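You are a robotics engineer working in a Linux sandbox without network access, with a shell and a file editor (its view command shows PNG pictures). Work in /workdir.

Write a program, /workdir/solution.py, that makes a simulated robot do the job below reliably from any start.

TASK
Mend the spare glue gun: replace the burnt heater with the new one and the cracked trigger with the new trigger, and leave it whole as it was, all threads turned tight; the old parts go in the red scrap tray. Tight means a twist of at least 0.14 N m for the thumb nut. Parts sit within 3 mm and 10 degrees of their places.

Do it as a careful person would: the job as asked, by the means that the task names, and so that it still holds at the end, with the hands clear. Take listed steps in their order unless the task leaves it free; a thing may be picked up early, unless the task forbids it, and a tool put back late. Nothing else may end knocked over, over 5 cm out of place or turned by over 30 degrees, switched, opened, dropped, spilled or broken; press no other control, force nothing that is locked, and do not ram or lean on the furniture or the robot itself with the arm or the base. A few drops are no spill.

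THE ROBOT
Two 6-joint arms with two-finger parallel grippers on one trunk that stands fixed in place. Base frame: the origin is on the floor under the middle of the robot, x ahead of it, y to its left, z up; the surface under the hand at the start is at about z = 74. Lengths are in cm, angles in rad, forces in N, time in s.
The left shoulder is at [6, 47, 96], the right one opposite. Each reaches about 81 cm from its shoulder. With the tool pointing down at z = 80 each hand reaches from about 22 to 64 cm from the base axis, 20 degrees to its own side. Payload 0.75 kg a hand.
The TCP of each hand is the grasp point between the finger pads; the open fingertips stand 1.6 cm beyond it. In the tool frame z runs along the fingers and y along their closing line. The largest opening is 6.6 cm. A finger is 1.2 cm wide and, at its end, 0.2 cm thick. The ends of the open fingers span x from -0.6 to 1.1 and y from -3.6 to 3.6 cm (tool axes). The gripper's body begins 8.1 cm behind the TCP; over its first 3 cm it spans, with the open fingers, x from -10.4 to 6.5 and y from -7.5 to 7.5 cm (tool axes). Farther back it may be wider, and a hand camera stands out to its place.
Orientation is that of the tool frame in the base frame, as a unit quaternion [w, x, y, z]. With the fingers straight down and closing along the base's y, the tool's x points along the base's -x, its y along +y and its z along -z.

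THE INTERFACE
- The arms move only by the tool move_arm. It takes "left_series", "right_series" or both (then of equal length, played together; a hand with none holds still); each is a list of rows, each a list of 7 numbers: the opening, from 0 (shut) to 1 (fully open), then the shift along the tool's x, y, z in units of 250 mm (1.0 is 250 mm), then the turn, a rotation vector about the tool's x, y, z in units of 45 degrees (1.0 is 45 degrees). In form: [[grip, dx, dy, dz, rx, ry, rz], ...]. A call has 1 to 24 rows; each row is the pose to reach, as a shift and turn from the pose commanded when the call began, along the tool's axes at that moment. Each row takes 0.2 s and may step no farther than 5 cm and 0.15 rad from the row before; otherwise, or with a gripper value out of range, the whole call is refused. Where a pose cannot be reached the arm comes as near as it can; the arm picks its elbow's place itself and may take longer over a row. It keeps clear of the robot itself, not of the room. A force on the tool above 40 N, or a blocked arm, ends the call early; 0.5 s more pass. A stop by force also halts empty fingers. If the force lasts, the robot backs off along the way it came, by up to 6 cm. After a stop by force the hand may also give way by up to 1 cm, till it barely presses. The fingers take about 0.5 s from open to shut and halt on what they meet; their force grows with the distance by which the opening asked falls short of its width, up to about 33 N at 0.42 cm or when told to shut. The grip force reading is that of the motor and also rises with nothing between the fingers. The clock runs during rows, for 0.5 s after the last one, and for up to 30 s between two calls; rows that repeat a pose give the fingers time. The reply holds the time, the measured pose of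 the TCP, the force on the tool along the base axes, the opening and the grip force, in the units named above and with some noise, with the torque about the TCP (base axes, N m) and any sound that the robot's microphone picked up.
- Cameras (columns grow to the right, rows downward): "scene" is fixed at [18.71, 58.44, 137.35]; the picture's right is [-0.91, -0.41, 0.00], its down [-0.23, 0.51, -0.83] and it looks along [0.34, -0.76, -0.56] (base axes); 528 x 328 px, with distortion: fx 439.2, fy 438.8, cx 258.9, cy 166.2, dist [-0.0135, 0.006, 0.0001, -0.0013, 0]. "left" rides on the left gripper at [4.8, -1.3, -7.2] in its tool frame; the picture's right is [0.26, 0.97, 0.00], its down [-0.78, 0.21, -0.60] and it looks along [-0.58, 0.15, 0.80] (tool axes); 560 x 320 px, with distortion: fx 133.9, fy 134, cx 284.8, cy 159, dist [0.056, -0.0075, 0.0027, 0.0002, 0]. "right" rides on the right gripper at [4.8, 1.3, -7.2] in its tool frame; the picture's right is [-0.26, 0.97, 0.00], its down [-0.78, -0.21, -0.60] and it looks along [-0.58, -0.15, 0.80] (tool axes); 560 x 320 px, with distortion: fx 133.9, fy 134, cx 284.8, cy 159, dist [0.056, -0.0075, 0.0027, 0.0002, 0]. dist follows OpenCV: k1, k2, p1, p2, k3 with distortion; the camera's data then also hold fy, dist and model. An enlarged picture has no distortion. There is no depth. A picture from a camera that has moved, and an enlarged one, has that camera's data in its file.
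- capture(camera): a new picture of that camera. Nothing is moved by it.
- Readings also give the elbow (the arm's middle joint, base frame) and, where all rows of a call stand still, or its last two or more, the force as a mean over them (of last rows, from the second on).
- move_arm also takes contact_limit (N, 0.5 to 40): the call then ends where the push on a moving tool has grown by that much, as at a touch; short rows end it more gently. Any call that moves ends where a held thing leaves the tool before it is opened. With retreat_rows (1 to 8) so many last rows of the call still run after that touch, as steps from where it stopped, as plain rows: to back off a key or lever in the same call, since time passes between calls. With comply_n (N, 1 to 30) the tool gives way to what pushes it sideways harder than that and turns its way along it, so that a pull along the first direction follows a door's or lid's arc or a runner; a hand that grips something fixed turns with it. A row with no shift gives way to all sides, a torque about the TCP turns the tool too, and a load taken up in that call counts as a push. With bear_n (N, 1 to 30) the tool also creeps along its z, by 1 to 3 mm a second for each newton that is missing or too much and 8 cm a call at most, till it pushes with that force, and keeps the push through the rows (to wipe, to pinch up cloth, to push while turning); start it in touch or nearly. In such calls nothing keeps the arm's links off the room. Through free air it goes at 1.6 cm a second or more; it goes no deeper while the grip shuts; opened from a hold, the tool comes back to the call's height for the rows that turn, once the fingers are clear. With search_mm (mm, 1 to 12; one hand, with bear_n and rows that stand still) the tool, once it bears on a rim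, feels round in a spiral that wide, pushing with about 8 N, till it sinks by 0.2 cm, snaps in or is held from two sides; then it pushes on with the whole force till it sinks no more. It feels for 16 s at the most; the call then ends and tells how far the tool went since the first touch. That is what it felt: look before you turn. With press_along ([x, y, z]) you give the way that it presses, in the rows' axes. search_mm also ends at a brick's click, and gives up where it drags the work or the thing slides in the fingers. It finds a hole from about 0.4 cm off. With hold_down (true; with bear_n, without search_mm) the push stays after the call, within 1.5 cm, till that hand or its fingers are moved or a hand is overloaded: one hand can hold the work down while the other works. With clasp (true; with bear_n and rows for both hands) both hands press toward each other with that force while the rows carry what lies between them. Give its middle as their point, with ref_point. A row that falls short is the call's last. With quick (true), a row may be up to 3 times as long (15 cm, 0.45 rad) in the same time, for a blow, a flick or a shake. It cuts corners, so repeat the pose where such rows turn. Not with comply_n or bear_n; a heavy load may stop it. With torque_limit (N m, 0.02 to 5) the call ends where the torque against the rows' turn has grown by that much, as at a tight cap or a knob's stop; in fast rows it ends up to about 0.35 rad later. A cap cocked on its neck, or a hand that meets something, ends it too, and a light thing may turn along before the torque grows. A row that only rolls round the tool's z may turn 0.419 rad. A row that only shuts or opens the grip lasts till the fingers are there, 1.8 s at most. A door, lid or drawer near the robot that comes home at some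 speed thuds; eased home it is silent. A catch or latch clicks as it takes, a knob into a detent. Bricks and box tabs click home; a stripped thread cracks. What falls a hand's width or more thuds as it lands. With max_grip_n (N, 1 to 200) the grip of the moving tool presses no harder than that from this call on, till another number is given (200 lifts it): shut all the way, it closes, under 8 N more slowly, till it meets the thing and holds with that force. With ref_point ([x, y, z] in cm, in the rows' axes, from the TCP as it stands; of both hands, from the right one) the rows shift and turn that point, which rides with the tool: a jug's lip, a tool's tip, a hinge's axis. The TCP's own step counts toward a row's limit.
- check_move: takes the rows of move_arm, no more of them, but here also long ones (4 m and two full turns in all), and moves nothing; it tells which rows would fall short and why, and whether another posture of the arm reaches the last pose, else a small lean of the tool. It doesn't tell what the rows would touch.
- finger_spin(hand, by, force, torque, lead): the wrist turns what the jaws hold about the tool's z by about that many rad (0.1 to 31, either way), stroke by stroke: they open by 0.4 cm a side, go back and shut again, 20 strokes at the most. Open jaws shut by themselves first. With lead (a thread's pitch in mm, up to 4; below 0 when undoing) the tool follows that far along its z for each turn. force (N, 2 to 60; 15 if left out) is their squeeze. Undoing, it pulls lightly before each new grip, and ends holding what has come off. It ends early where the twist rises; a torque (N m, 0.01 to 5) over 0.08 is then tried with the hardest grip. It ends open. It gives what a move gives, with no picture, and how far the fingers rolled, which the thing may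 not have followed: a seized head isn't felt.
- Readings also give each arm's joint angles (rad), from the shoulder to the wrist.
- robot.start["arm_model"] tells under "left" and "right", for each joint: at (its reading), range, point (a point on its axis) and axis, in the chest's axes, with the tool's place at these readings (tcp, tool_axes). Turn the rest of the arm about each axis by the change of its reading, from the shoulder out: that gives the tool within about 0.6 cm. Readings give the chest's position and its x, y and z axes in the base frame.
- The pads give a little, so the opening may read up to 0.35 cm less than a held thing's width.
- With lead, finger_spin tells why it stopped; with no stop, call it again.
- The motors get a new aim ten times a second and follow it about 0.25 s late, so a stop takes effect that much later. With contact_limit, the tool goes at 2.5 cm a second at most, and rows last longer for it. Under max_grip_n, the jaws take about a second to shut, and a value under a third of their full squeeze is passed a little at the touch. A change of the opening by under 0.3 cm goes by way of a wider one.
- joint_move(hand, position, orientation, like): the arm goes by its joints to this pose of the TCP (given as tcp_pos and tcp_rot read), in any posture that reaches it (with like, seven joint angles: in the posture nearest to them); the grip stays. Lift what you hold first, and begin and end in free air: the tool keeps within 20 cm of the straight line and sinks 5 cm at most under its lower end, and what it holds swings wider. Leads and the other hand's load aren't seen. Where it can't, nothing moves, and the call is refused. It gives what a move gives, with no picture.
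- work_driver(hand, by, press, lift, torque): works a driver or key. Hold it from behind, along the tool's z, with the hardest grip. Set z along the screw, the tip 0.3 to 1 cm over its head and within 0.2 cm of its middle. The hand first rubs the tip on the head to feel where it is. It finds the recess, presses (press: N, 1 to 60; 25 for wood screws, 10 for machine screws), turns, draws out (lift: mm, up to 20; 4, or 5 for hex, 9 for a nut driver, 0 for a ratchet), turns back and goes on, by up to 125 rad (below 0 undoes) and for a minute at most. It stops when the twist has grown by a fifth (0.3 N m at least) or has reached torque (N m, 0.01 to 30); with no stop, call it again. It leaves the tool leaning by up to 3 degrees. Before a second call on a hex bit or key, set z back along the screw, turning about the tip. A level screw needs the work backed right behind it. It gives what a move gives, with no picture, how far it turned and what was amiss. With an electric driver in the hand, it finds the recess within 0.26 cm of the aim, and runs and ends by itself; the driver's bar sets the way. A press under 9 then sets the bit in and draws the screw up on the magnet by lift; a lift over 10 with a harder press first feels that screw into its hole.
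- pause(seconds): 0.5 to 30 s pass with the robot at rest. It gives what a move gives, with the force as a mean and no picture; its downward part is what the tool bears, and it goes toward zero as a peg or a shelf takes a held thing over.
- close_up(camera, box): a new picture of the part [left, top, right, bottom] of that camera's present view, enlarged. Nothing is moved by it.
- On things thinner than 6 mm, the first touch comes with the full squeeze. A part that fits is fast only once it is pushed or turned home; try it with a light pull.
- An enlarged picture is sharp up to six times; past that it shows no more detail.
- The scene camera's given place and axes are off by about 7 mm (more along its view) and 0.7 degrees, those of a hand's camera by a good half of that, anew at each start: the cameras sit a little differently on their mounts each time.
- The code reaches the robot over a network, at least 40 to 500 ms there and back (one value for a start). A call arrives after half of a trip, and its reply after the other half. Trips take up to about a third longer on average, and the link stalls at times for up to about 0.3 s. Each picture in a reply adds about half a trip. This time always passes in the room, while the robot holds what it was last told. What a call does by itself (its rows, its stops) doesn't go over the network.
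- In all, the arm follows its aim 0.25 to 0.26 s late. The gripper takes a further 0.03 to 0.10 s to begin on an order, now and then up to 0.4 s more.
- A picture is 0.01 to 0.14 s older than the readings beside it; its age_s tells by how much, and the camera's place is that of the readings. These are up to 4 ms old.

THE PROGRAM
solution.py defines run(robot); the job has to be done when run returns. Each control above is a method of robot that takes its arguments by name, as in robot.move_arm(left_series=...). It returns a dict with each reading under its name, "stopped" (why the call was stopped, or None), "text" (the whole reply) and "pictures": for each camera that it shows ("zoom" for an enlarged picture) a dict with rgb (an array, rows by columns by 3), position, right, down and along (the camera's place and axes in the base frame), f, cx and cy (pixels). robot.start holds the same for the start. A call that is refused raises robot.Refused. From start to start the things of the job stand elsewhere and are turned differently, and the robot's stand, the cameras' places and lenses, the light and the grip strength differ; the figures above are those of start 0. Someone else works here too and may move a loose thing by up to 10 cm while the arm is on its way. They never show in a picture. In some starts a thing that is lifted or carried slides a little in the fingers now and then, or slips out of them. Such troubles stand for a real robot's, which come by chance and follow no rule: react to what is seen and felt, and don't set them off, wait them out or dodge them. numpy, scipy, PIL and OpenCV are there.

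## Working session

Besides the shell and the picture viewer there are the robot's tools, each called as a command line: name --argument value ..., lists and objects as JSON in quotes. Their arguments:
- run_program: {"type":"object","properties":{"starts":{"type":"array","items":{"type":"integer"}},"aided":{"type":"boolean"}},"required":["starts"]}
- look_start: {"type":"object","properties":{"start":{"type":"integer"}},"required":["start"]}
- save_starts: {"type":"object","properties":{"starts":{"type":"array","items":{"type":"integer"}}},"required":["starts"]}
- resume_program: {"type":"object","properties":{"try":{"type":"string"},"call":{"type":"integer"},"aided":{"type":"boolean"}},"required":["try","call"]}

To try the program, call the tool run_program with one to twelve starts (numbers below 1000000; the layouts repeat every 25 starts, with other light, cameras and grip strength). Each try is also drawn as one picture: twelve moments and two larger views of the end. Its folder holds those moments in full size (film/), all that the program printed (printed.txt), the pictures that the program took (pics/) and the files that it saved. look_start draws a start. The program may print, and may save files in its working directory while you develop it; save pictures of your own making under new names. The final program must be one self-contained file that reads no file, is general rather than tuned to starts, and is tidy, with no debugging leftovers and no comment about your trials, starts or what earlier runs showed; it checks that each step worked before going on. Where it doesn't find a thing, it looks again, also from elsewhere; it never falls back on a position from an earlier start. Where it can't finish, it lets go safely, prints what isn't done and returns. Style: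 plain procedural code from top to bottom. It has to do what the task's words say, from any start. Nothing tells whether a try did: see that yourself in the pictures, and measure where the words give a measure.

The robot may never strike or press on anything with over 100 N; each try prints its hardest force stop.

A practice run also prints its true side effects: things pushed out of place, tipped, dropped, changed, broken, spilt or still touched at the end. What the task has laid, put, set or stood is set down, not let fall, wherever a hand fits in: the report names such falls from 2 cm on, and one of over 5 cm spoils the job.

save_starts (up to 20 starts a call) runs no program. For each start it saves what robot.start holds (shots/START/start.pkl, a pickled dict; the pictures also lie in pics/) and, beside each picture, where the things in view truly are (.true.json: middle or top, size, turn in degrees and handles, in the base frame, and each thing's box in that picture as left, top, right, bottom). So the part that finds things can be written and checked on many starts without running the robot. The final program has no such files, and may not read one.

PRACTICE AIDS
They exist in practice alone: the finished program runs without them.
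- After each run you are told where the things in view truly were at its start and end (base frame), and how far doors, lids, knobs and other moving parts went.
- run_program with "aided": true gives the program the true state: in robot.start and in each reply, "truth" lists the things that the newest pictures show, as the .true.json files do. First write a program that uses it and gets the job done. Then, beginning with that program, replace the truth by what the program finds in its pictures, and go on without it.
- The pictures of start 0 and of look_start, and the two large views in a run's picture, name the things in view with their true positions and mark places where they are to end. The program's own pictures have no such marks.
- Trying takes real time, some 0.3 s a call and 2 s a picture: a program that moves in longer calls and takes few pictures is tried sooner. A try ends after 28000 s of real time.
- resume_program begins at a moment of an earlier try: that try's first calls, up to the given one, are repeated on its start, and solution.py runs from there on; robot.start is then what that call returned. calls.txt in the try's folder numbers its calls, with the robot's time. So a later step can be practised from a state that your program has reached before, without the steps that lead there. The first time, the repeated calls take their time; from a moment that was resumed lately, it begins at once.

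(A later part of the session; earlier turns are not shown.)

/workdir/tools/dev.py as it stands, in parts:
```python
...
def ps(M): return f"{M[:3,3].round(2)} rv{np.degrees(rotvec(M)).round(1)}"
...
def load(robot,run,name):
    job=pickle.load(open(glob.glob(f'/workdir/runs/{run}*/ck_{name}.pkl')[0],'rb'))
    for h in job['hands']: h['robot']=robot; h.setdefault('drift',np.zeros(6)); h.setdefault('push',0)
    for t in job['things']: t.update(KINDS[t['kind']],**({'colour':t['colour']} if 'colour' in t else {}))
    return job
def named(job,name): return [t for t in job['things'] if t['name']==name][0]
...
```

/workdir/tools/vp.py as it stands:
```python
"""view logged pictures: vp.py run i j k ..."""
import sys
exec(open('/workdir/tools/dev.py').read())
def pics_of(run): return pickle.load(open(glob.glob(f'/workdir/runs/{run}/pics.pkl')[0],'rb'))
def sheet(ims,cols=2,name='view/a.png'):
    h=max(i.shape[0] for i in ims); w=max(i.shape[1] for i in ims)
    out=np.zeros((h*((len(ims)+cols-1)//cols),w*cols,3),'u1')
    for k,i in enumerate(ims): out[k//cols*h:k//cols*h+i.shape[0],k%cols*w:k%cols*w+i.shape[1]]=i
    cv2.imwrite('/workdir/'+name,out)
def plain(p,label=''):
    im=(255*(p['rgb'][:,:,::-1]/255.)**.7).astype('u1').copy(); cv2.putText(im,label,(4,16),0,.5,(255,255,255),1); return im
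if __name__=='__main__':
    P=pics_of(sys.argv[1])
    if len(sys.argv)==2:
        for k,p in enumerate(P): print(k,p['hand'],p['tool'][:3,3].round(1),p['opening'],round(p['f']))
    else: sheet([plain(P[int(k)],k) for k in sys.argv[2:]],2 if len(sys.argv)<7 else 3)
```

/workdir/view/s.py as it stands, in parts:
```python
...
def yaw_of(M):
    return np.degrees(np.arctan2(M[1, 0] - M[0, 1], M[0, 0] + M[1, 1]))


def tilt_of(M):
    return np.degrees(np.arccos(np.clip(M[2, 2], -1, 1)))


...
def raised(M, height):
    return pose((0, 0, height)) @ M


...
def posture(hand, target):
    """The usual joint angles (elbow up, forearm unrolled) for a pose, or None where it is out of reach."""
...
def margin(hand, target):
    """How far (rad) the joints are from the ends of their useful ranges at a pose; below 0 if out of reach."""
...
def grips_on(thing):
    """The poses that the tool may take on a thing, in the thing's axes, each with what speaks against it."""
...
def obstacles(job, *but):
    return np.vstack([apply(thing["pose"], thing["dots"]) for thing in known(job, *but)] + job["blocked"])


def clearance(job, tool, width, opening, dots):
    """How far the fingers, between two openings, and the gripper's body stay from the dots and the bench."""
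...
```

```bash
cd /workdir; grep -n -A12 "doesn't show in the fingers" runs/038_start208/printed.txt | cut -c1-220 | head -60; cat src/b_fit.py
```

```text
98:Again: the upper nut doesn't show in the fingers
99-  plan upper nut right [ 47.16 -13.86  82.19] rv[ 59.5 144.7 -12.2] [ 47.4  -14.32  75.31] rv[ -0.   -0.1 119.4] True 326.1
100-   load [0.12 0.01 0.05] rv[-0.2  0.4 -0. ] 0.38 loose [0.03 0.04 0.03] rv[-0.7 -4.7  1.9] 0.35
101:Again: the upper nut doesn't show in the fingers
102-  plan upper nut right [ 47.15 -13.88  81.97] rv[ 59.3 144.6 -12.8] [ 47.4  -14.32  75.31] rv[ -0.   -0.1 119.4] True 329.3
103-   load [0.12 0.01 0.06] rv[-0.2  0.4 -0.1] 0.39 loose [0.04 0.04 0.02] rv[-0.6 -4.6  1.9] 0.34
104:Again: the upper nut doesn't show in the fingers
105-  plan upper nut right [ 47.1  -13.89  81.96] rv[ 59.4 144.7 -13. ] [ 47.4  -14.32  75.31] rv[ -0.   -0.1 119.4] True 332.6
106-   load [0.12 0.01 0.05] rv[-0.2  0.4 -0.1] 0.38 loose [0.03 0.04 0.03] rv[-0.9 -4.8  1.7] 0.35
107:Again: the upper nut doesn't show in the fingers
108-  plan upper nut right [ 47.12 -13.84  82.14] rv[ 59.5 144.8 -12.7] [ 47.4  -14.32  75.31] rv[ -0.   -0.1 119.4] True 335.9
109-   load [0.12 0.01 0.05] rv[-0.2  0.4 -0. ] 0.38 loose [0.04 0.04 0.03] rv[-0.7 -4.7  1.9] 0.34
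110:Again: the upper nut doesn't show in the fingers
111-  plan upper nut right [ 47.13 -13.95  81.85] rv[ 59.9 144.5 -13. ] [ 47.4  -14.32  75.31] rv[ -0.   -0.1 119.4] True 338.8
112-   load [0.12 0.01 0.06] rv[-0.1  0.4 -0. ] 0.38 loose [0.03 0.04 0.03] rv[-0.7 -4.7  1.9] 0.35
113:Again: the upper nut doesn't show in the fingers
114-  plan upper nut right [ 47.06 -13.79  82.16] rv[ 59.5 144.6 -12.5] [ 47.4  -14.32  75.31] rv[ -0.   -0.1 119.4] True 341.7
115-   load [0.13 0.01 0.06] rv[-0.2  0.4  0. ] 0.37 loose [0.04 0.04 0.03] rv[-0.6 -4.6  2. ] 0.34
116:Again: the upper nut doesn't show in the fingers
117-  plan upper nut right [ 47.19 -14.05  82.13] rv[ 60.  144.5 -12.7] [ 47.4  -14.32  75.31] rv[ -0.   -0.1 119.4] True 344.5
118-   load [0.12 0.01 0.05] rv[-0.2  0.4 -0.1] 0.38 loose [ 0.05  0.04 -0.01] rv[-0.5 -4.6  1.8] 0.34
119:Again: the upper nut doesn't show in the fingers
120-Stopped: the upper nut didn't get to its place.
121-  plan upper nut right [ 47.04 -14.    82.03] rv[ 59.5 144.6 -13. ] [ 47.4  -14.32  75.31] rv[ -0.   -0.1 119.4] True 347.4
# ---------------------------------------------------------------- fitting shapes to pictures

def pixels(pic, points):
    """Where points, given in the camera's axes, lie in a picture."""
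    depth = np.maximum(points[..., 2], 0.05)
    x, y = points[..., 0] / depth, points[..., 1] / depth
    if "dist" in pic:
        k1, k2, p1, p2, k3 = pic["dist"]
        r = np.minimum(x * x + y * y, 6.0)
        s = 1 + k1 * r + k2 * r * r + k3 * r ** 3
        x, y = x * s + 2 * p1 * x * y + p2 * (r + 2 * x * x), y * s + p1 * (r + 2 * y * y) + 2 * p2 * x * y
    return np.stack([pic["f"] * x + pic["cx"], pic.get("fy", pic["f"]) * y + pic["cy"]], -1)


def in_picture(pic, uv, margin=3):
    h, w = pic["rgb"].shape[:2]
    return (uv[..., 0] > margin) & (uv[..., 0] < w - 1 - margin) & (uv[..., 1] > margin) & (uv[..., 1] < h - 1 - margin)


def sample(image, uv):
    uv = uv.astype(np.float32)
    return cv2.remap(image, uv[..., 0], uv[..., 1], cv2.INTER_LINEAR, borderMode=cv2.BORDER_REPLICATE)


def tones(pic):
    """The picture as lightness, red against green, and yellow against blue."""
    if "tones" not in pic:
        rgb = cv2.GaussianBlur(pic["rgb"].astype(np.float32), (0, 0), 0.7)
        r, g, b = np.moveaxis(np.sqrt(rgb / 255 + 0.02), 2, 0)
        pic["tones"] = np.dstack([(r + g + b) / 3, 1.5 * (r - g), 0.5 * (r + g) - b])
    return pic["tones"]


def slopes(pic, stride):
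    """How the tones change to the right and downward over so many pixels."""
    if ("slopes", stride) not in pic:
        smooth = cv2.GaussianBlur(tones(pic), (0, 0), 0.45 * stride)
        pic["slopes", stride] = [cv2.Sobel(smooth, cv2.CV_32F, *d) * (0.3 * stride) for d in ((1, 0), (0, 1))]
    return pic["slopes", stride]


def hidden(points, tris, slack=0.04):
    """Which points (camera's axes) lie behind one of the triangles."""
    a, b, c = tris[:, 0], tris[:, 1], tris[:, 2]
    normal = unit(np.cross(b - a, c - a))
    offset = (normal * a).sum(1)
    front = offset < -1e-6
    a, b, c, normal, offset = a[front], b[front], c[front], normal[front], offset[front]
    rays = points.astype(np.float32)
    covered = rays @ normal.T.astype(np.float32) < (offset - slack).astype(np.float32)
    for p, q in ((a, b), (b, c), (c, a)):
        covered &= rays @ unit(np.cross(q, p)).T.astype(np.float32) >= 0
    return covered.any(1)


def edge_samples(pic, shape, M, blockers=(), spacing=5.0):
    """The visible edge points of a shape at pose M (camera's axes), as edge numbers and shares of their lengths."""
    e = moved(shape, M)["edges"]
    middle = (e[:, :3] + e[:, 3:6]) / 2
    f1, f2 = -(e[:, 6:9] * unit(middle)).sum(1), -(e[:, 9:12] * unit(middle)).sum(1)
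    shows = np.where(e[:, 12] > 0, np.maximum(f1, f2) > 0.02, f1 * f2 < 0) & (np.minimum(e[:, 2], e[:, 5]) > 0.5)
    length = np.minimum(norm(pixels(pic, e[:, :3]) - pixels(pic, e[:, 3:6]), axis=1), 1500) * shows
    count = np.diff(np.r_[0, np.round(np.cumsum(length) / spacing)]).astype(int)
    index = np.repeat(np.arange(len(e)), count)
    share = (np.arange(len(index)) - np.repeat(np.cumsum(count) - count, count) + 0.5) / count[index]
    points = e[index, :3] + share[:, None] * (e[index, 3:6] - e[index, :3])
    seen = in_picture(pic, pixels(pic, points))
    index, share, points = index[seen], share[seen], points[seen]
    outward = unit(e[index, 6:9] + e[index, 9:12])
    seen = ~hidden(points + 0.015 * outward, np.vstack([apply(M, shape["tris"]), *blockers]))
    return index[seen], share[seen]


def edge_points(shape, index, share):
    e = shape["edges"][index]
    return e[:, :3] + share[:, None] * (e[:, 3:6] - e[:, :3]), unit(e[:, 3:6] - e[:, :3])


def edge_normals(pic, M, points, along):
    uv = pixels(pic, apply(M, points))
    tangent = unit(pixels(pic, apply(M, points + 0.01 * along)) - uv)
    return uv, tangent[:, ::-1] * [-1, 1]


def edge_strength(pic, uv, normal, reach):
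    """How sharply the picture changes across each edge point, at half-pixel steps to either side."""
    steps = np.arange(-2 * reach - 4, 2 * reach + 5) / 2
    line = uv[:, None] + steps[None, :, None] * normal[:, None]
    tangent = normal[:, None, ::-1] * [1, -1]
    profile = sum(sample(tones(pic), line + k * tangent) for k in (-2, -1, 0, 1, 2)) / 5
    slope = profile[:, 4:] - profile[:, :-4]
    return norm(slope, axis=2) * in_picture(pic, line[:, 2:-2], 1), steps[2:-2]


def edge_peaks(pic, uv, normal, reach, most=4):
    """The places and weights of the strongest picture edges across each edge point."""
    strength, steps = edge_strength(pic, uv, normal, reach)
    before, here, after = strength[:, :-2], strength[:, 1:-1], strength[:, 2:]
    peak = np.where((here > before) & (here >= after) & (before > 0) & (after > 0), here, 0)
    place = steps[1:-1] + 0.25 * (before - after) / np.minimum(before - 2 * here + after, -1e-9)
    best = np.argsort(-peak, 1)[:, :most]
    peak, place = np.take_along_axis(peak, best, 1), np.take_along_axis(place, best, 1)
    weight = np.clip((peak - 0.008) / 0.04, 0, 1)
    return np.where(weight > 0, place, 99.0), weight


def nearest_peak(place, weight, shift, width):
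    """For edge points that have shifted: the miss to the likeliest peak, and its robust weight."""
    miss = place - shift[:, None]
    vote = weight * np.exp(-0.5 * (miss / width) ** 2)
    best = vote.argmax(1)
    rows = np.arange(len(best))
    return miss[rows, best], vote[rows, best]


def nudged(M, x):
    return M @ pose(x[:3], rot(x[3:]))


def slid(pic, M, points, along, span, turn):
    """The level shift and turn of the frame M (camera's axes) that lays the edge points best on picture edges, and how well."""
    centre = points.mean(0)
    scale = pic["f"] / max(apply(M, centre)[2], 1.0)
    stride = max(round(span * scale / 9), 2)
    gx, gy = slopes(pic, stride)
    step = stride / scale
    grid = np.arange(-int(span / step), int(span / step) + 1) * step
    shifts = np.array([(x, y) for x in grid for y in grid])
    size = np.percentile(norm(points - centre, axis=1), 90)
    count = int(min(np.radians(turn) * size / step, 12))
    best = (np.eye(4), -1)
    for angle in np.arange(-count, count + 1) * np.radians(turn) / max(count, 1):
        turned = about(centre, rot([0, 0, angle]))
        uv, normal = edge_normals(pic, M, apply(turned, points), along @ turned[:3, :3].T)
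        dx, dy = [(pixels(pic, apply(M @ pose(d) @ turned, points)) - uv) * 10 for d in ((0.1, 0, 0), (0, 0.1, 0))]
        at = uv + shifts[:, :1, None] * dx + shifts[:, 1:, None] * dy
        normal = normal.astype(np.float32)
        across = norm(sample(gx, at) * normal[:, :1] + sample(gy, at) * normal[:, 1:], axis=2)
        score = (across / (across + 0.08) * in_picture(pic, at)).mean(1) * (1 - 0.08 * (shifts ** 2).sum(1) / span ** 2)
        if score.max() > best[1]:
            best = (pose((*shifts[score.argmax()], 0)) @ turned, score.max())
    return best


def rough_fit(pic, shape, M, span, turn, blockers, most=250):
    """The best pose within a level shift of span (cm) and turn (degrees) of M, and how well it suits."""
    V = inv(pic["pose"])
    points, along = edge_points(shape, *edge_samples(pic, shape, V @ M, blockers))
    if len(points) < 12:
        return M, 0.0
    every = len(points) // most + 1
    shift, score = slid(pic, V, apply(M, points[::every]), along[::every] @ M[:3, :3].T, span, turn)
    return shift @ M, score


def blockers_in(pic, others):
    return [pic["fingers"]] + [apply(inv(pic["pose"]) @ M, shape["tris"]) for shape, M in others]


def fit(pics, shape, guess, spread, span=0.0, turn=0.0, others=(), reach=9):
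    """The pose of a shape that suits the pictures best, and how well (0 to 1).

    spread: how far the guess may be off along and about its own axes (cm, degrees).
    span, turn: the range of a first level search. others: (shape, pose) pairs that may hide it."""
    sigma = np.r_[spread[:3], np.radians(spread[3:])]
    views, blockers = [inv(pic["pose"]) for pic in pics], [blockers_in(pic, others) for pic in pics]
    if span:
        guess = rough_fit(pics[0], shape, guess, span, turn, blockers[0])[0]
    M = guess
    for stage, (reach, width) in enumerate(((reach, 0.4 * reach), (5, 2.0), (3, 1.2), (3, 0.9))):
        if stage in (0, 2):
            seen = [edge_points(shape, *edge_samples(pic, shape, V @ M, b, 4.0)) for pic, V, b in zip(pics, views, blockers)]
            if sum(len(points) for points, _ in seen) < 12:
                return guess, 0.0
        rows = []
        for pic, V, (points, along) in zip(pics, views, seen):
            if len(points):
                uv, normal = edge_normals(pic, V @ M, points, along)
                rates = [((pixels(pic, apply(V @ nudged(M, d), points)) - uv) * normal).sum(1) for d in np.eye(6) * 1e-5]
                rows.append((np.array(rates).T * 1e5, *edge_peaks(pic, uv, normal, reach)))
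        J, place, weight = [np.vstack(column) for column in zip(*rows)]
        back = inv(M) @ guess
        back, x = np.r_[back[:3, 3], rotvec(back)], np.zeros(6)
        for k in range(8):
            miss, vote = nearest_peak(place, weight, J @ x, width * (1.6 if k < 3 else 1))
            trust = vote / (4 * width ** 2)
            x += np.linalg.solve(J.T @ (J * trust[:, None]) + np.diag(sigma ** -2), J.T @ (trust * miss) + (back - x) / sigma ** 2)
        M = nudged(M, x)
    return M, float(vote.mean())
```

```bash
cd /workdir; cat > tools/t_link5.py <<'E'
__name__='t'; exec(open('/workdir/tools/vp.py').read())
class R: pass
job=load(R(),'038_start205','09')
link=named(job,'link'); dots=obstacles(job,link)
print(ps(link['pose']), ps(job['gun']['pose']))
for h in job['hands']:
    print(h['name'],h['offsets'].round(3))
    for g,c in grips_on(link):
        T=link['pose']@g
        print(round(180-tilt_of(T)),round(yaw_of(T)),'margin',round(margin(h,T),3),round(margin(h,raised(T,4.5)),3),'gap',[round(clearance(job,T,link['width'],link['width']+s,dots),2) for s in (1.3,0.95,0.6)], None if posture(h,T) is None else posture(h,T).round(2))
    
E
python3 tools/t_link5.py
```

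```text
[53.05 -8.91 77.17] rv[  0.1  -0.1 -41.5] [49.33 -5.68 75.35] rv[  0.1  -0.  -90.5]
left [0. 0. 0. 0. 0. 0.]
0 79 margin -1.0 -1.0 gap [np.float64(0.3), np.float64(0.3), np.float64(0.3)] None
8 -40 margin -1.0 -1.0 gap [np.float64(0.35), np.float64(0.35), np.float64(0.35)] None
8 -43 margin -1.0 -1.0 gap [np.float64(0.26), np.float64(0.26), np.float64(0.26)] None
15 -41 margin -1.0 -1.0 gap [np.float64(0.39), np.float64(0.39), np.float64(0.39)] None
15 -42 margin -1.0 -1.0 gap [np.float64(0.26), np.float64(0.26), np.float64(0.26)] None
21 -41 margin -1.0 -1.0 gap [np.float64(0.41), np.float64(0.41), np.float64(0.41)] None
21 -42 margin -1.0 -1.0 gap [np.float64(0.25), np.float64(0.25), np.float64(0.25)] None
26 -41 margin -1.0 -1.0 gap [np.float64(0.43), np.float64(0.43), np.float64(0.43)] None
26 -42 margin -1.0 -1.0 gap [np.float64(0.23), np.float64(0.23), np.float64(0.23)] None
31 -41 margin -1.0 -1.0 gap [np.float64(0.43), np.float64(0.43), np.float64(0.43)] None
31 -42 margin -1.0 -1.0 gap [np.float64(0.2), np.float64(0.2), np.float64(0.2)] None
0 -101 margin -1.0 -1.0 gap [np.float64(0.3), np.float64(0.3), np.float64(0.3)] None
8 137 margin -1.0 -1.0 gap [np.float64(0.26), np.float64(0.26), np.float64(0.26)] None
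8 140 margin -1.0 -1.0 gap [np.float64(0.35), np.float64(0.35), np.float64(0.35)] None
15 138 margin -1.0 -1.0 gap [np.float64(0.26), np.float64(0.26), np.float64(0.26)] None
15 139 margin -1.0 -1.0 gap [np.float64(0.39), np.float64(0.39), np.float64(0.39)] None
21 138 margin -1.0 -1.0 gap [np.float64(0.25), np.float64(0.25), np.float64(0.25)] None
21 139 margin -1.0 -1.0 gap [np.float64(0.41), np.float64(0.41), np.float64(0.41)] None
26 138 margin -1.0 -1.0 gap [np.float64(0.23), np.float64(0.23), np.float64(0.23)] None
26 139 margin -1.0 -1.0 gap [np.float64(0.43), np.float64(0.43), np.float64(0.43)] None
31 138 margin -1.0 -1.0 gap [np.float64(0.2), np.float64(0.2), np.float64(0.2)] None
31 139 margin -1.0 -1.0 gap [np.float64(0.43), np.float64(0.43), np.float64(0.43)] None
right [ 0.     0.009 -0.02   0.003 -0.026  0.03 ]
0 79 margin -1.0 -1.0 gap [np.float64(0.3), np.float64(0.3), np.float64(0.3)] None
8 -40 margin -0.034 -1.0 gap [np.float64(0.35), np.float64(0.35), np.float64(0.35)] [ 0.72  1.21  0.43 -0.14  1.48  1.46]
8 -43 margin -1.0 -1.0 gap [np.float64(0.26), np.float64(0.26), np.float64(0.26)] None
15 -41 margin -0.006 -0.012 gap [np.float64(0.39), np.float64(0.39), np.float64(0.39)] [ 0.77  1.19  0.5  -0.26  1.44  1.52]
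15 -42 margin -1.0 -1.0 gap [np.float64(0.26), np.float64(0.26), np.float64(0.26)] None
21 -41 margin -0.001 0.016 gap [np.float64(0.41), np.float64(0.41), np.float64(0.41)] [ 0.8   1.18  0.53 -0.37  1.42  1.58]
21 -42 margin -1.0 -1.0 gap [np.float64(0.25), np.float64(0.25), np.float64(0.25)] None
26 -41 margin -0.006 0.029 gap [np.float64(0.43), np.float64(0.43), np.float64(0.43)] [ 0.83  1.19  0.54 -0.46  1.42  1.63]
26 -42 margin -1.0 -1.0 gap [np.float64(0.23), np.float64(0.23), np.float64(0.23)] None
31 -41 margin -0.02 0.037 gap [np.float64(0.43), np.float64(0.43), np.float64(0.43)] [ 0.86  1.2   0.54 -0.55  1.43  1.67]
31 -42 margin -1.0 -1.0 gap [np.float64(0.2), np.float64(0.2), np.float64(0.2)] None
0 -101 margin -1.0 -1.0 gap [np.float64(0.3), np.float64(0.3), np.float64(0.3)] None
8 137 margin -1.0 -1.0 gap [np.float64(0.26), np.float64(0.26), np.float64(0.26)] None
8 140 margin -0.026 -1.0 gap [np.float64(0.35), np.float64(0.35), np.float64(0.35)] [ 0.74  1.21  0.45 -0.14  1.47 -1.67]
15 138 margin -1.0 -1.0 gap [np.float64(0.26), np.float64(0.26), np.float64(0.26)] None
15 139 margin -0.005 -0.003 gap [np.float64(0.39), np.float64(0.39), np.float64(0.39)] [ 0.78  1.19  0.5  -0.27  1.44 -1.61]
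21 138 margin -1.0 -1.0 gap [np.float64(0.25), np.float64(0.25), np.float64(0.25)] None
21 139 margin -0.003 0.02 gap [np.float64(0.41), np.float64(0.41), np.float64(0.41)] [ 0.81  1.18  0.53 -0.37  1.42 -1.55]
26 138 margin -1.0 -1.0 gap [np.float64(0.23), np.float64(0.23), np.float64(0.23)] None
26 139 margin -0.012 0.032 gap [np.float64(0.43), np.float64(0.43), np.float64(0.43)] [ 0.84  1.19  0.54 -0.46  1.42 -1.5 ]
31 138 margin -1.0 -1.0 gap [np.float64(0.2), np.float64(0.2), np.float64(0.2)] None
31 139 margin -0.028 0.031 gap [np.float64(0.43), np.float64(0.43), np.float64(0.43)] [ 0.87  1.21  0.54 -0.55  1.43 -1.46]
```

```bash
cd /workdir; cat > tools/t_link5.py <<'E'
__name__='t'; exec(open('/workdir/tools/vp.py').read())
class R: pass
job=load(R(),'038_start205','09')
h=job['hands'][1]; print(h['range'].round(2))
for name in ('link','burnt heater','cracked trigger'):
    t=named(job,name); dots=obstacles(job,t,named(job,'link'))
    print(name,ps(t['pose']))
    for g,c in grips_on(t):
        T=t['pose']@g
        if min(margin(h,T),margin(h,raised(T,4.5)))>-0.04: print('  ',round(180-tilt_of(T)),round(yaw_of(T)),'margin',round(margin(h,T),3),round(margin(h,raised(T,4.5)),3),'gap',[round(float(clearance(job,T,t['width'],t['width']+s,dots)),2) for s in (1.3,0.95,0.6)], None if posture(h,T) is None else posture(h,T).round(2))
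E
python3 tools/t_link5.py; grep -n "trued\|plan\|gripped" runs/038_start205/printed.txt | cut -c1-200; grep -n "stroke\|left" runs/038_start205/printed.txt | head -60 | cut -c1-100 | paste - - | cut -c1-160
```

```text
[[-3.05  3.05]
 [-1.82  1.22]
 [ 0.03  3.11]
 [-3.05  3.05]
 [-1.83  2.2 ]
 [-3.05  3.05]]
link [53.05 -8.91 77.17] rv[  0.1  -0.1 -41.5]
   15 -41 margin -0.006 -0.012 gap [0.39, 0.39, 0.39] [ 0.77  1.19  0.5  -0.26  1.44  1.52]
   21 -41 margin -0.001 0.016 gap [0.41, 0.41, 0.41] [ 0.8   1.18  0.53 -0.37  1.42  1.58]
   26 -41 margin -0.006 0.029 gap [0.43, 0.43, 0.43] [ 0.83  1.19  0.54 -0.46  1.42  1.63]
   31 -41 margin -0.02 0.037 gap [0.43, 0.43, 0.43] [ 0.86  1.2   0.54 -0.55  1.43  1.67]
   15 139 margin -0.005 -0.003 gap [0.39, 0.39, 0.39] [ 0.78  1.19  0.5  -0.27  1.44 -1.61]
   21 139 margin -0.003 0.02 gap [0.41, 0.41, 0.41] [ 0.81  1.18  0.53 -0.37  1.42 -1.55]
   26 139 margin -0.012 0.032 gap [0.43, 0.43, 0.43] [ 0.84  1.19  0.54 -0.46  1.42 -1.5 ]
   31 139 margin -0.028 0.031 gap [0.43, 0.43, 0.43] [ 0.87  1.21  0.54 -0.55  1.43 -1.46]
burnt heater [54.32 -1.71 75.66] rv[  0.1  -0.  -90.5]
   31 -91 margin 0.025 0.092 gap [0.17, 0.17, 0.31] [0.61 1.16 0.66 0.5  1.05 2.  ]
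   31 89 margin 0.004 0.067 gap [0.17, 0.17, 0.31] [ 0.62  1.18  0.61  0.49  1.07 -1.12]
cracked trigger [51.57 -6.14 75.7 ] rv[  0.1  -0.  -90.5]
   0 -133 margin 0.023 0.043 gap [0.23, 0.38, 0.4] [ 0.77  1.16  0.57 -0.    1.41 -2.21]
   8 171 margin 0.137 0.173 gap [0.32, 0.46, 0.46] [ 0.81  1.04  0.81 -0.12  1.21 -2.13]
   15 171 margin 0.197 0.248 gap [0.36, 0.46, 0.46] [ 0.84  0.98  0.95 -0.25  1.08 -2.03]
   21 171 margin 0.232 0.298 gap [0.4, 0.46, 0.46] [ 0.88  0.95  1.04 -0.38  0.99 -1.91]
   26 171 margin 0.251 0.327 gap [0.4, 0.43, 0.43] [ 0.9   0.93  1.11 -0.5   0.93 -1.8 ]
   31 171 margin 0.261 0.342 gap [0.4, 0.46, 0.46] [ 0.93  0.92  1.16 -0.63  0.89 -1.68]
   0 47 margin -0.016 -0.006 gap [0.21, 0.33, 0.33] [ 0.76  1.2   0.5  -0.    1.45  0.92]
   8 -9 margin 0.117 0.15 gap [0.28, 0.44, 0.44] [ 0.8   1.06  0.77 -0.12  1.23  1.  ]
   15 -9 margin 0.185 0.231 gap [0.35, 0.46, 0.46] [ 0.83  1.    0.92 -0.25  1.1   1.1 ]
   21 -9 margin 0.224 0.284 gap [0.4, 0.46, 0.46] [ 0.87  0.96  1.02 -0.37  1.    1.21]
   26 -9 margin 0.245 0.321 gap [0.4, 0.43, 0.43] [ 0.89  0.94  1.09 -0.49  0.95  1.32]
   31 -9 margin 0.259 0.338 gap [0.4, 0.46, 0.46] [ 0.92  0.92  1.15 -0.62  0.9   1.44]
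2:   trued [49.2  -5.57 75.17] rv[ -0.   -0.  -90.7] 0.045 6
140:  plan upper nut right [55.41 -6.98 81.61] rv[-115.2  106.2   30.3] [ 54.41 -22.54  75.13] rv[  -0.    -0.  -120.5] True 513.8
183:  plan lower nut right [ 44.77 -11.16  81.55] rv[-178.6  -20.    -0.2] [ 50.25 -26.95  75.17] rv[ -0.   -0.  -60.8] True 679.3
189:  plan cover right [ 48.42 -10.19  78.77] rv[179.2  16.7   0. ] [36.74  3.26 75.17] rv[ -0.   -0.  -60.8] True 718.9
192:   gripped cover 4.25 [ 0.08 -0.05 -0.03] [ 0.07 -0.06 -0.06] [ 0.72  0.95  0.95 -0.01  1.24 -2.62]
16:   stroke [0.07 0.03] [0.31 0.32] 1.8 2.0 95.4	17:   left 2050 2160
20:   stroke [0.08 0.03] [0.21 0.05] 1.81 1.0 107.8	21:   left 1940 2056
24:   stroke [ 0.08 -0.1 ] [0.13 0.02] 1.79 1.2 120.1	25:   left 1830 1961
28:   stroke [0.12 0.04] [0.05 0.02] 1.82 0.0 132.4	29:   left 1720 1878
32:   stroke [0.09 0.18] [0.16 0.23] 1.8 0.4 143.6	33:   left 1610 1790
36:   stroke [0.13 0.06] [0.06 0.13] 1.81 -0.3 156.0	37:   left 1500 1685
40:   stroke [0.09 0.1 ] [0.1 0.2] 1.83 -0.1 169.0	41:   left 1390 1602
44:   stroke [ 0.12 -0.12] [ 0.12 -0.13] 1.93 1.4 181.5	45:   left 1280 1505
48:   stroke [ 0.1  -0.01] [0.12 0.12] 1.84 0.9 192.8	49:   left 1170 1407
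52:   stroke [0.09 0.09] [ 0.08 -0.07] 1.8 0.0 204.2	53:   left 1060 1318
56:   stroke [0.08 0.02] [0.16 0.16] 1.8 1.7 215.3	57:   left 950 1242
60:   stroke [0.19 0.16] [0.19 0.19] 1.81 0.2 226.7	61:   left 840 1160
64:   stroke [0.11 0.08] [0.1  0.19] 1.81 -0.4 239.4	65:   left 730 1067
68:   stroke [ 0.06 -0.1 ] [ 0.09 -0.14] 1.93 0.2 252.0	69:   left 620 936
72:   stroke [ 0.08 -0.08] [0.11 0.11] 1.84 2.3 263.3	73:   left 510 838
76:   stroke [0.2  0.13] [ 0.06 -0.07] 1.83 -0.6 274.6	77:   left 400 744
80:   stroke [ 0.14 -0.05] [ 0.09 -0.07] 1.83 0.3 285.7	81:   left 289 660
84:   stroke [0.16 0.01] [0.15 0.03] 1.82 0.9 296.8	85:   left 179 583
88:   stroke [0.17 0.1 ] [0.12 0.04] 1.83 0.9 307.9	89:   left 69 472
92:   stroke [0.19 0.02] [0.21 0.14] 1.8 2.3 319.2	93:   left -41 402
96:   stroke [0.1  0.18] [ 0.07 -0.06] 1.8 2.9 331.8	97:   left -151 311
100:   stroke [ 0.16 -0.2 ] [ 0.17 -0.38] 1.81 0.5 346.6	101:   left -261 -9
106:   stroke [ 0.01 -0.06] [ 0.26 -0.15] 1.81 0.6 370.9	109:   stroke [ 0.15 -0.17] [ 0.24 -0.3 ] 1.94 -0.4 384.8
112:   stroke [0.09 0.04] [ 0.22 -0.09] 1.81 0.4 400.6	115:   stroke [0.08 0.15] [0.18 0.34] 1.81 5.0 413.5
116:   left 321 306	119:   stroke [0.08 0.33] [ 0.04 -0.01] 1.82 -0.6 433.2
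120:   left 211 287	123:   stroke [0.03 0.03] [0.14 0.2 ] 1.82 2.8 452.9
124:   left 101 24	127:   stroke [ 0.04 -0.09] [0.23 0.22] 1.95 3.5 470.8
128:   left -10 47	131:   stroke [ 0.1  -0.05] [0.1  0.37] 1.81 3.8 488.2
132:   left -120 6	135:   stroke [0.08 0.05] [0.09 0.21] 1.88 1.4 504.0
136:   left -230 -40	150:   stroke [0.03 0.11] [0.12 0.24] 1.77 1.0 573.2
```

```bash
cd /workdir; ls runs/038_start208 runs/038_start208/pics | head -30; grep -n "nut \[" runs/038_start208/printed.txt | head -30 | awk '{print $NF}' | tr '\n' ' '; sed -n 88,98p runs/038_start208/printed.txt | cut -c1-200
```

```text
runs/038_start208:
ck_12.pkl
ck_13.pkl
ck_14.pkl
pics
printed.txt
solution.py
times.txt

runs/038_start208/pics:
000_left.json
000_left.png
000_right.json
000_right.png
000_scene.json
000_scene.png
004_zoom.json
004_zoom.png
006_zoom.json
006_zoom.png
009_zoom.json
009_zoom.png
011_zoom.json
011_zoom.png
012_zoom.json
012_zoom.png
015_zoom.json
015_zoom.png
017_zoom.json
017_zoom.png
0.47 0.56 0.54 0.56 0.55 0.56 0.57 0.56 0.55 0.53 0.53 0.59 0.53 0.53 0.57 0.55 0.56 0.56 0.57 0.54 0.54    stroke [ 0.03 -0.18] [0.13 0.09] 1.89 2.8 304.4
   left -119 75
   gun [44.33 -1.27 75.17] rv[  0.1   0.1 -91.4] 0.95
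   nut [50.45 -2.18 78.61] 3.424 0.54
   stroke [0.16 0.08] [ 0.2  -0.04] 1.82 0.0 315.5
   left -240 -29
   gun [44.29 -1.08 75.32] rv[  0.1   0.  -90.6] 0.79
   risen 0.07 of [0.19 0.77] [0.9, 0.37]
  plan upper nut right [50.66 -2.48 81.51] rv[-129.1   98.9   28. ] [ 47.4  -14.32  75.31] rv[ -0.   -0.1 119.4] True 318.5
   load [0.13 0.01 0.06] rv[-0.1  0.4  0. ] 0.38 loose [0.03 0.04 0.03] rv[-0.7 -4.6  2. ] 0.36
Again: the upper nut doesn't show in the fingers
```

```bash
cd /workdir; ls runs/038_start208/pics/*.png | tail -12; python3 - <<'E'
import cv2,glob,numpy as np
f=sorted(glob.glob('/workdir/runs/038_start208/pics/*zoom.png'))
ims=[cv2.imread(x) for x in (f[-14],f[-12],f[-11],f[-10])]
cv2.imwrite('/workdir/view/a.png',np.vstack([np.hstack(ims[:2]),np.hstack(ims[2:])]))
E
```

```text
runs/038_start208/pics/150_zoom.png
runs/038_start208/pics/152_zoom.png
runs/038_start208/pics/156_zoom.png
runs/038_start208/pics/160_zoom.png
runs/038_start208/pics/162_zoom.png
runs/038_start208/pics/164_zoom.png
runs/038_start208/pics/166_zoom.png
runs/038_start208/pics/169_zoom.png
runs/038_start208/pics/171_zoom.png
runs/038_start208/pics/173_zoom.png
runs/038_start208/pics/175_zoom.png
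runs/038_start208/pics/177_zoom.png
```

View /workdir/view/a.png

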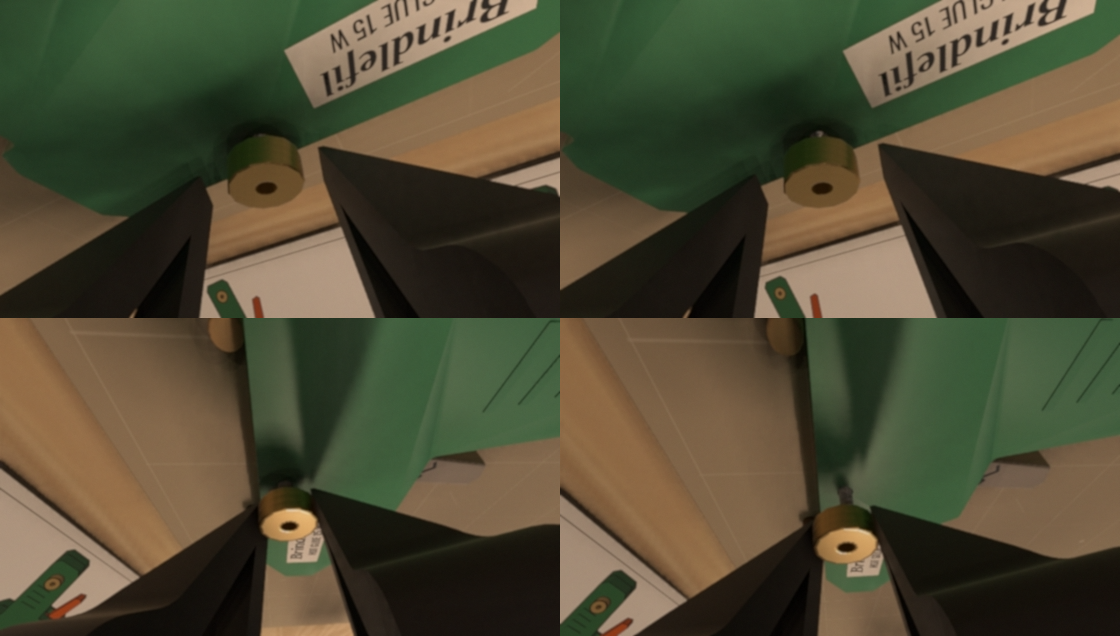

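```bash
cd /workdir; python3 - <<'E'
import cv2,glob,numpy as np
f=sorted(glob.glob('/workdir/runs/038_start208/pics/*zoom.png'))
ims=[cv2.imread(x) for x in (f[-9],f[-8],f[-2],f[-1])]
cv2.imwrite('/workdir/view/a.png',np.vstack([np.hstack(ims[:2]),np.hstack(ims[2:])]))
E
grep -h "  load" runs/03[5-8]_*/printed.txt | awk '{print $(NF)}' | sort -n | head -40 | tr '\n' ' '; echo; grep -h "see .* nut" runs/03[4-8]_*/printed.txt | sed 's/.*\] \([0-9.]*\) level.*/\1/' | sort -n | tr '\n' ' '
```

```text
0.34 0.34 0.34 0.34 0.35 0.35 0.35 0.36 0.46 0.47 0.47 0.49 0.52 0.56 0.56 0.57 0.6 0.62 0.64 0.64 0.64 0.64 0.65 0.65 0.66 0.66 0.67 0.67 0.68 0.68 0.68 0.69 0.69 0.7 0.7 0.7 0.7 0.7 0.7 0.71 
0.45 0.48 0.48 0.49 0.51 0.52 0.52 0.53 0.53 0.54 0.57 0.57 0.59 0.59 0.6 0.61 0.64 0.64 0.65 0.66 0.68 0.7 
```

View /workdir/view/a.png

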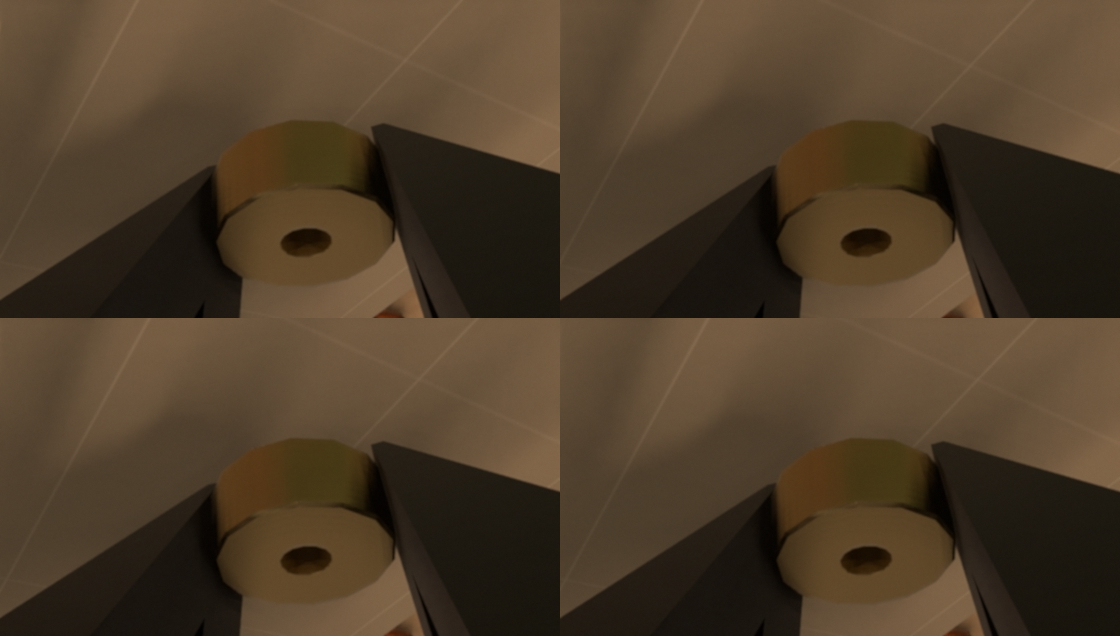

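```bash
cd /workdir; sed -n 92,141p runs/038_start205/printed.txt | cut -c1-140; echo ------; grep -v "gun \[" runs/038_start206/printed.txt | sed -n 1,70p | cut -c1-150
```

```text
   stroke [0.19 0.02] [0.21 0.14] 1.8 2.3 319.2
   left -41 402
   gun [49.38 -5.62 75.11] rv[  0.    0.  -91.1] 0.94
   nut [55.45 -6.47 78.51] 3.343 0.55
   stroke [0.1  0.18] [ 0.07 -0.06] 1.8 2.9 331.8
   left -151 311
   gun [49.23 -5.66 75.11] rv[  0.    0.1 -90.8] 0.9
   nut [55.35 -6.5  78.54] 3.414 0.53
   stroke [ 0.16 -0.2 ] [ 0.17 -0.38] 1.81 0.5 346.6
   left -261 -9
   gun [49.42 -5.24 75.13] rv[ -0.   -0.  -90.4] 0.58
   risen 0.97 of [0.22 0.37] [0.44, 0.89]
   gun [49.21 -5.44 75.31] rv[  0.1   0.  -90.3] 0.74
   nut [55.36 -6.41 78.7 ] 3.409 0.68
   stroke [ 0.01 -0.06] [ 0.26 -0.15] 1.81 0.6 370.9
   gun [49.24 -5.56 75.37] rv[  0.1   0.1 -90.9] 0.9
   nut [55.38 -6.4  78.72] 3.393 0.7
   stroke [ 0.15 -0.17] [ 0.24 -0.3 ] 1.94 -0.4 384.8
   gun [49.23 -5.59 75.39] rv[  0.1   0.1 -90.7] 0.89
   nut [55.38 -6.41 78.71] 3.375 0.7
   stroke [0.09 0.04] [ 0.22 -0.09] 1.81 0.4 400.6
   gun [48.95 -5.53 75.27] rv[ -0.    0.1 -92.1] 0.7
   nut [55.41 -6.59 78.34] 3.344 0.56
   stroke [0.08 0.15] [0.18 0.34] 1.81 5.0 413.5
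   left 321 306
   gun [49.33 -5.62 75.05] rv[  0.   -0.1 -91.5] 0.93
   nut [55.44 -6.52 78.43] 3.348 0.45
   stroke [0.08 0.33] [ 0.04 -0.01] 1.82 -0.6 433.2
   left 211 287
   gun [49.25 -5.66 75.07] rv[  0.    0.  -91.6] 0.91
   nut [55.35 -6.6  78.48] 3.407 0.5
   stroke [0.03 0.03] [0.14 0.2 ] 1.82 2.8 452.9
   left 101 24
   gun [49.33 -5.68 75.05] rv[  0.    0.  -90.8] 0.92
   nut [55.49 -6.53 78.43] 3.402 0.49
   stroke [ 0.04 -0.09] [0.23 0.22] 1.95 3.5 470.8
   left -10 47
   gun [49.31 -5.73 75.05] rv[  0.    0.  -90.8] 0.93
   nut [55.4  -6.56 78.49] 3.411 0.55
   stroke [ 0.1  -0.05] [0.1  0.37] 1.81 3.8 488.2
   left -120 6
   gun [49.24 -5.71 75.07] rv[  0.   -0.  -91.2] 0.93
   nut [55.32 -6.57 78.54] 3.421 0.53
   stroke [0.08 0.05] [0.09 0.21] 1.88 1.4 504.0
   left -230 -40
   gun [49.3  -5.3  75.13] rv[ -0.   -0.  -90.5] 0.57
   risen 0.24 of [0.13 0.63] [0.92, 0.93]
   risen 0.2 of [0.11 0.72] [0.92, 0.92]
  plan upper nut right [55.41 -6.98 81.61] rv[-115.2  106.2   30.3] [ 54.41 -22.54  75.13] rv[  -0.    -0.  -120.5] True 513.8
   load [-0.1  -0.13  0.05] rv[0.  0.5 0.1] 0.54 loose [-0.14  0.08  0.16] rv[ 0.5 -3.7 -1.4] 0.49
------
   trued [42.74 -5.72 75.08] rv[ -0.   -0.  -90.9] 0.072 6
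   inspect scrap tray [ 32.84 -33.22  74.95] rv[ 0.6 -0.9 88.9] 1 0.66
## checkpoint 14 at call 26, t=49.5
   next: find new heater 
   inspect new heater [ 44.76 -30.63  75.32] rv[  -1.4    2.1 -176.5] 2 0.67
## checkpoint 13 at call 30, t=57.4
   next: find new trigger 
   inspect new trigger [ 48.06 -18.69  75.14] rv[ -0.3   1.  -73.5] 1 0.79
## checkpoint 12 at call 34, t=64.8
   next: take off upper nut 
   nut [49.01 -6.41 78.11] 2.9 0.5
   nut [49.06 -6.45 78.16] 2.93 0.62
   stroke [0.12 0.01] [0.16 0.29] 1.78 0.7 81.6
   left 1860 2160
   nut [49.09 -6.34 78.24] 2.977 0.62
   stroke [0.07 0.18] [0.11 0.4 ] 1.91 1.5 94.7
   left 1561 1947
   nut [49.15 -6.41 78.36] 3.041 0.64
   stroke [ 0.08 -0.04] [0.05 0.06] 1.81 0.2 105.6
   left 1261 1660
   nut [49.15 -6.39 78.44] 3.081 0.66
   stroke [0.2  0.06] [0.18 0.13] 1.93 -1.4 115.7
   left 961 1479
   nut [49.06 -6.44 78.52] 3.135 0.61
   stroke [ 0.03 -0.03] [0.03 0.79] 1.83 -0.6 126.6
   left 662 1236
   nut [49.1  -6.42 78.52] 3.144 0.58
   stroke [0.09 0.  ] [0.13 0.25] 1.94 -2.3 137.4
   left 499 1198
   nut [49.04 -6.45 78.61] 3.193 0.64
   stroke [0.11 0.03] [0.01 0.06] 1.81 -2.5 149.2
   left 274 973
   nut [49.12 -6.38 78.78] 3.221 0.59
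   stroke [ 0.19 -0.19] [0.11 0.62] 1.89 0.7 158.9
   left 148 848
   nut [49.12 -6.33 78.73] 3.203 0.48
   stroke [ 0.05 -0.18] [ 0.1  -0.15] 1.92 0.4 170.6
   left 229 929
   nut [49.15 -6.5  78.72] 3.255 0.64
   stroke [ 0.03 -0.07] [0.2  0.34] 1.82 4.9 181.6
   left -3 697
   nut [49.12 -6.48 78.47] 3.255 0.06
   stroke [ 0.07 -0.07] [ 0.09 -0.12] 0.38 -1.1 192.8
Again: the fingers missed the upper nut
   inspect upper nut [51.23 -5.81 74.91] rv[4.6 8.9 1.5] 10 0.5
Stopped: no hand gets a grip on the upper nut.
Not done: take off the upper nut, take off the lower nut, take off the cover, take off the link, scrap the burnt heater, scrap the cracked trigger, pu
```

```bash
cd /workdir; cat > tools/t_x.py <<'E'
__name__='t'; exec(open('/workdir/tools/vp.py').read())
L=pickle.load(open('runs/038_start206/log.pkl','rb'))
for l in L:
    if 36<l['n']<100: print(l['n'],l['who'][:6],'dq',(1000*(l['q']-l['before'])).round().astype(int),'aim-q',None if l['aim'] is None else (1000*(l['aim']-l['q'])).round().astype(int),l['at'][:3,3].round(2),l['force'],l['opening'], l['q'][2].round(2))
E
python3 tools/t_x.py
```

```text
38 aim_jo dq [  0   8 -12   2  -1   0] aim-q [  0  -8 -17  -1  -2   1] [49.01 -6.37 81.49] [-6.4, -5.5, 0.8] 3.31 0.56
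39 aim_jo dq [  1   9  27  -2 -46   1] aim-q [ -1  -2 -16   1   7   0] [49.13 -6.28 80.14] [1.2, 2.0, 1.4] 3.31 0.59
40 play dq [  -1   -1   -5    1    4 2610] aim-q [  1 -24  -6  -1  -4   8] [49.18 -6.28 80.34] [-4.3, -4.0, -0.9] 3.31 0.58
42 aim_jo dq [ 0 -5 15 -1 -4 10] aim-q [ -4 -45   3   1  -4   1] [49.05 -6.45 80.16] [8.1, 7.5, -1.3] 3.31 0.6
43 play dq [    0    -5     1     2     0 -5231] aim-q [ -1 -20 -10  -2   2  -8] [49.04 -6.36 80.44] [3.8, 4.9, 0.7] 1.78 0.6
44 play dq [  -1    2   -4    2    3 5225] aim-q [ -1 -28  -5  -1  -1   3] [49.04 -6.37 80.43] [-1.7, -2.7, 0.4] 3.28 0.59
46 aim_jo dq [ 0  2 -5 -6  4  0] aim-q [ -1  -5 -13   1   4   1] [49.15 -6.46 80.46] [-3.5, -3.4, 0.8] 3.28 0.59
47 aim_jo dq [ 0  6  3  7 -6 -1] aim-q [ -1 -10  -8   2   2   1] [49.01 -6.39 80.  ] [2.2, 0.8, -0.2] 3.28 0.59
48 aim_jo dq [ 0 -6 -2 -6 10  1] aim-q [ -1 -41  -7   0   1   0] [49.02 -6.51 80.41] [7.0, 6.7, -1.4] 3.28 0.59
49 play dq [    0    -8     9     1    -5 -5226] aim-q [ -1 -16 -17  -1   5  -9] [49.   -6.47 80.63] [1.7, 1.7, 1.5] 1.91 0.6
50 play dq [   0    3   -2    2    0 5217] aim-q [ -1 -27  -6   0   0   9] [48.99 -6.42 80.55] [5.1, 5.0, -0.1] 3.31 0.6
52 aim_jo dq [-1  2  4  0 -6 14] aim-q [ -5  -3 -25   1  12  -1] [49.04 -6.48 80.31] [-6.8, -5.9, -0.5] 3.31 0.6
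53 play dq [    0     1    -6     2     7 -5231] aim-q [ -2 -24  -8  -1   1 -11] [48.98 -6.44 80.4 ] [0.3, -0.4, 0.2] 1.81 0.59
54 play dq [   0    0   -3    1    7 5222] aim-q [ -2 -22 -10   2   1   2] [48.93 -6.47 80.49] [4.0, 4.2, 0.0] 3.32 0.59
56 play dq [   -1    -1     0     1     3 -5231] aim-q [ -1 -21 -14  -1   4  -3] [48.89 -6.51 80.55] [0.0, 0.3, -1.4] 1.93 0.59
57 play dq [   0   -1  -17    2   13 5222] aim-q [ -2 -21   4   0  -6  11] [48.98 -6.37 81.13] [2.5, 3.1, 0.5] 3.31 0.57
59 aim_jo dq [ -1   2  18  -6 -17   7] aim-q [ -1 -44   1  -3  -3   8] [49.   -6.56 80.47] [7.3, 7.7, -1.0] 3.31 0.59
60 play dq [    1   -10    -8     1    14 -5222] aim-q [ -1 -20  -1  -1 -10  -7] [48.97 -6.44 81.28] [-1.2, 0.4, -0.6] 1.83 0.58
61 play dq [   0    0    6    1   -1 5224] aim-q [  0 -30 -15   0   5   6] [48.86 -6.52 81.11] [0.8, 0.8, -0.7] 3.28 0.59
63 aim_jo dq [  0  -1  21  -5 -28   5] aim-q [ -4  -4 -20  -1  10   4] [48.97 -6.55 80.51] [2.8, 2.1, -0.5] 3.28 0.61
64 play dq [    2     1   -10     1    11 -5226] aim-q [ -3 -27  -8  -1  -2  -8] [48.86 -6.41 80.76] [-3.4, -2.9, -2.3] 1.94 0.6
65 play dq [   0   -1    0    3    0 5224] aim-q [ -1 -25 -18  -1   9   6] [48.82 -6.37 80.79] [5.6, 5.9, -0.9] 3.21 0.6
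67 aim_jo dq [-5  0 -1 -2 -1  4] aim-q [ -2  -6 -15  -3   2  -1] [49.09 -6.6  80.82] [-4.0, -3.7, 1.1] 3.21 0.6
68 aim_jo dq [ 2  7 -8  2  2 -3] aim-q [  3 -12  -7  -3  -1   1] [49.   -6.46 80.62] [-6.0, -5.3, -0.1] 3.21 0.59
69 play dq [    1    -6    11     0    -4 -5228] aim-q [  0 -21 -20  -3   6  -7] [48.92 -6.49 80.65] [-4.3, -2.4, -2.5] 1.81 0.6
70 play dq [   1    1    2    0   -3 5221] aim-q [ -1 -28 -11  -2   4   8] [48.9  -6.46 80.57] [5.5, 6.2, -0.8] 3.31 0.61
72 play dq [    0   -13    -2    -3     2 -5222] aim-q [  0 -15  -7  -1  -1  -4] [49.08 -6.36 81.37] [-6.0, -6.4, 0.7] 1.89 0.6
73 play dq [   0    2    0   -3   -1 5224] aim-q [  0 -29  -9   1   2   8] [49.11 -6.41 81.25] [-0.4, 0.5, -1.1] 3.32 0.6
75 aim_jo dq [  0  17 -24   1  17   2] aim-q [ -3  -6 -15   1   2   8] [49.09 -6.42 80.95] [-5.6, -4.8, 0.3] 3.32 0.58
76 aim_jo dq [-2 10 -6  3  1  2] aim-q [ -2 -14  -3  -4  -8   8] [49.09 -6.49 80.54] [-6.2, -5.6, 0.1] 3.32 0.57
77 play dq [    3    -7    12    -5    -7 -5227] aim-q [ -2 -22 -15  -1   5  -5] [49.   -6.45 80.57] [-2.5, -2.5, 0.4] 1.92 0.59
78 play dq [   1    1    9   -3   -5 5230] aim-q [  0 -29 -12  -1   3   3] [48.92 -6.56 80.25] [6.0, 5.1, -1.8] 3.34 0.59
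80 aim_jo dq [-4 -5 -4  3  4  4] aim-q [ -3 -48   1   1  -5  -2] [49.11 -6.64 80.64] [0.9, 1.6, -3.0] 3.34 0.59
81 play dq [    1    -6    -2    -2    -1 -5229] aim-q [  0 -23   4  -2  -4  -9] [49.22 -6.53 81.04] [4.8, 5.1, 4.9] 1.82 0.59
82 play dq [   0    0    0   -1    1 5222] aim-q [  0 -29   2  -2  -7   5] [49.24 -6.58 81.05] [-4.1, -3.6, -0.8] 3.32 0.59
84 aim_jo dq [  1   2  19   4 -18   3] aim-q [-1 -9  1  1 -2  1] [49.02 -6.55 80.38] [-0.8, -1.3, 1.2] 3.32 0.61
85 play dq [    2    -1     4    -2    -1 -5219] aim-q [ -4 -27  -6  -2  -1 -13] [48.91 -6.51 80.33] [2.6, 2.5, -1.1] 0.38 0.61
86 play dq [-1  4  3  1  1 -1] aim-q [ -1 -32  -5  -3  -3   4] [48.84 -6.64 80.04] [5.3, 5.6, 0.1] 2.27 0.62
87 aim_jo dq [ 0 -6  8  0  1  0] aim-q [ -2 -35 -10  -2  -3   2] [48.76 -6.72 80.14] [-1.5, -1.1, -1.7] 2.27 0.62
88 aim_jo dq [  0 -16 -33   0  49   1] aim-q [ -2 -44 -11  -2   0   1] [48.79 -6.69 82.07] [0.5, 1.3, -1.3] 2.27 0.59
89 play dq [  -4 -158  274    4 -337 3123] aim-q [ -1 -37 -10   0  -3   2] [50.38 -5.45 83.58] [6.0, 5.8, -1.0] 6.6 0.86
91 play dq [    4    13   -22    -6     7 -1050] aim-q [  2 -12  -7   0  -6   1] [50.49 -5.14 83.5 ] [-5.2, -5.2, -0.2] 6.6 0.84
93 aim_jo dq [ 0  0 -3 -1  7 -1] aim-q [ -1 -37  -2   1  -9   2] [50.45 -5.2  83.58] [-2.4, -0.6, -1.2] 6.6 0.84
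94 aim_jo dq [  0 -30 -30   0  57   1] aim-q [ -1 -39 -19   1   3   1] [50.43 -5.24 86.15] [0.8, 1.4, -2.0] 6.6 0.81
95 play dq [ -592 -1076  1119     7   151   692] aim-q [ -2 -16  -2   1  -2   6] [ 35.78 -42.03 100.81] [2.8, 1.7, 0.6] 6.6 1.93
```

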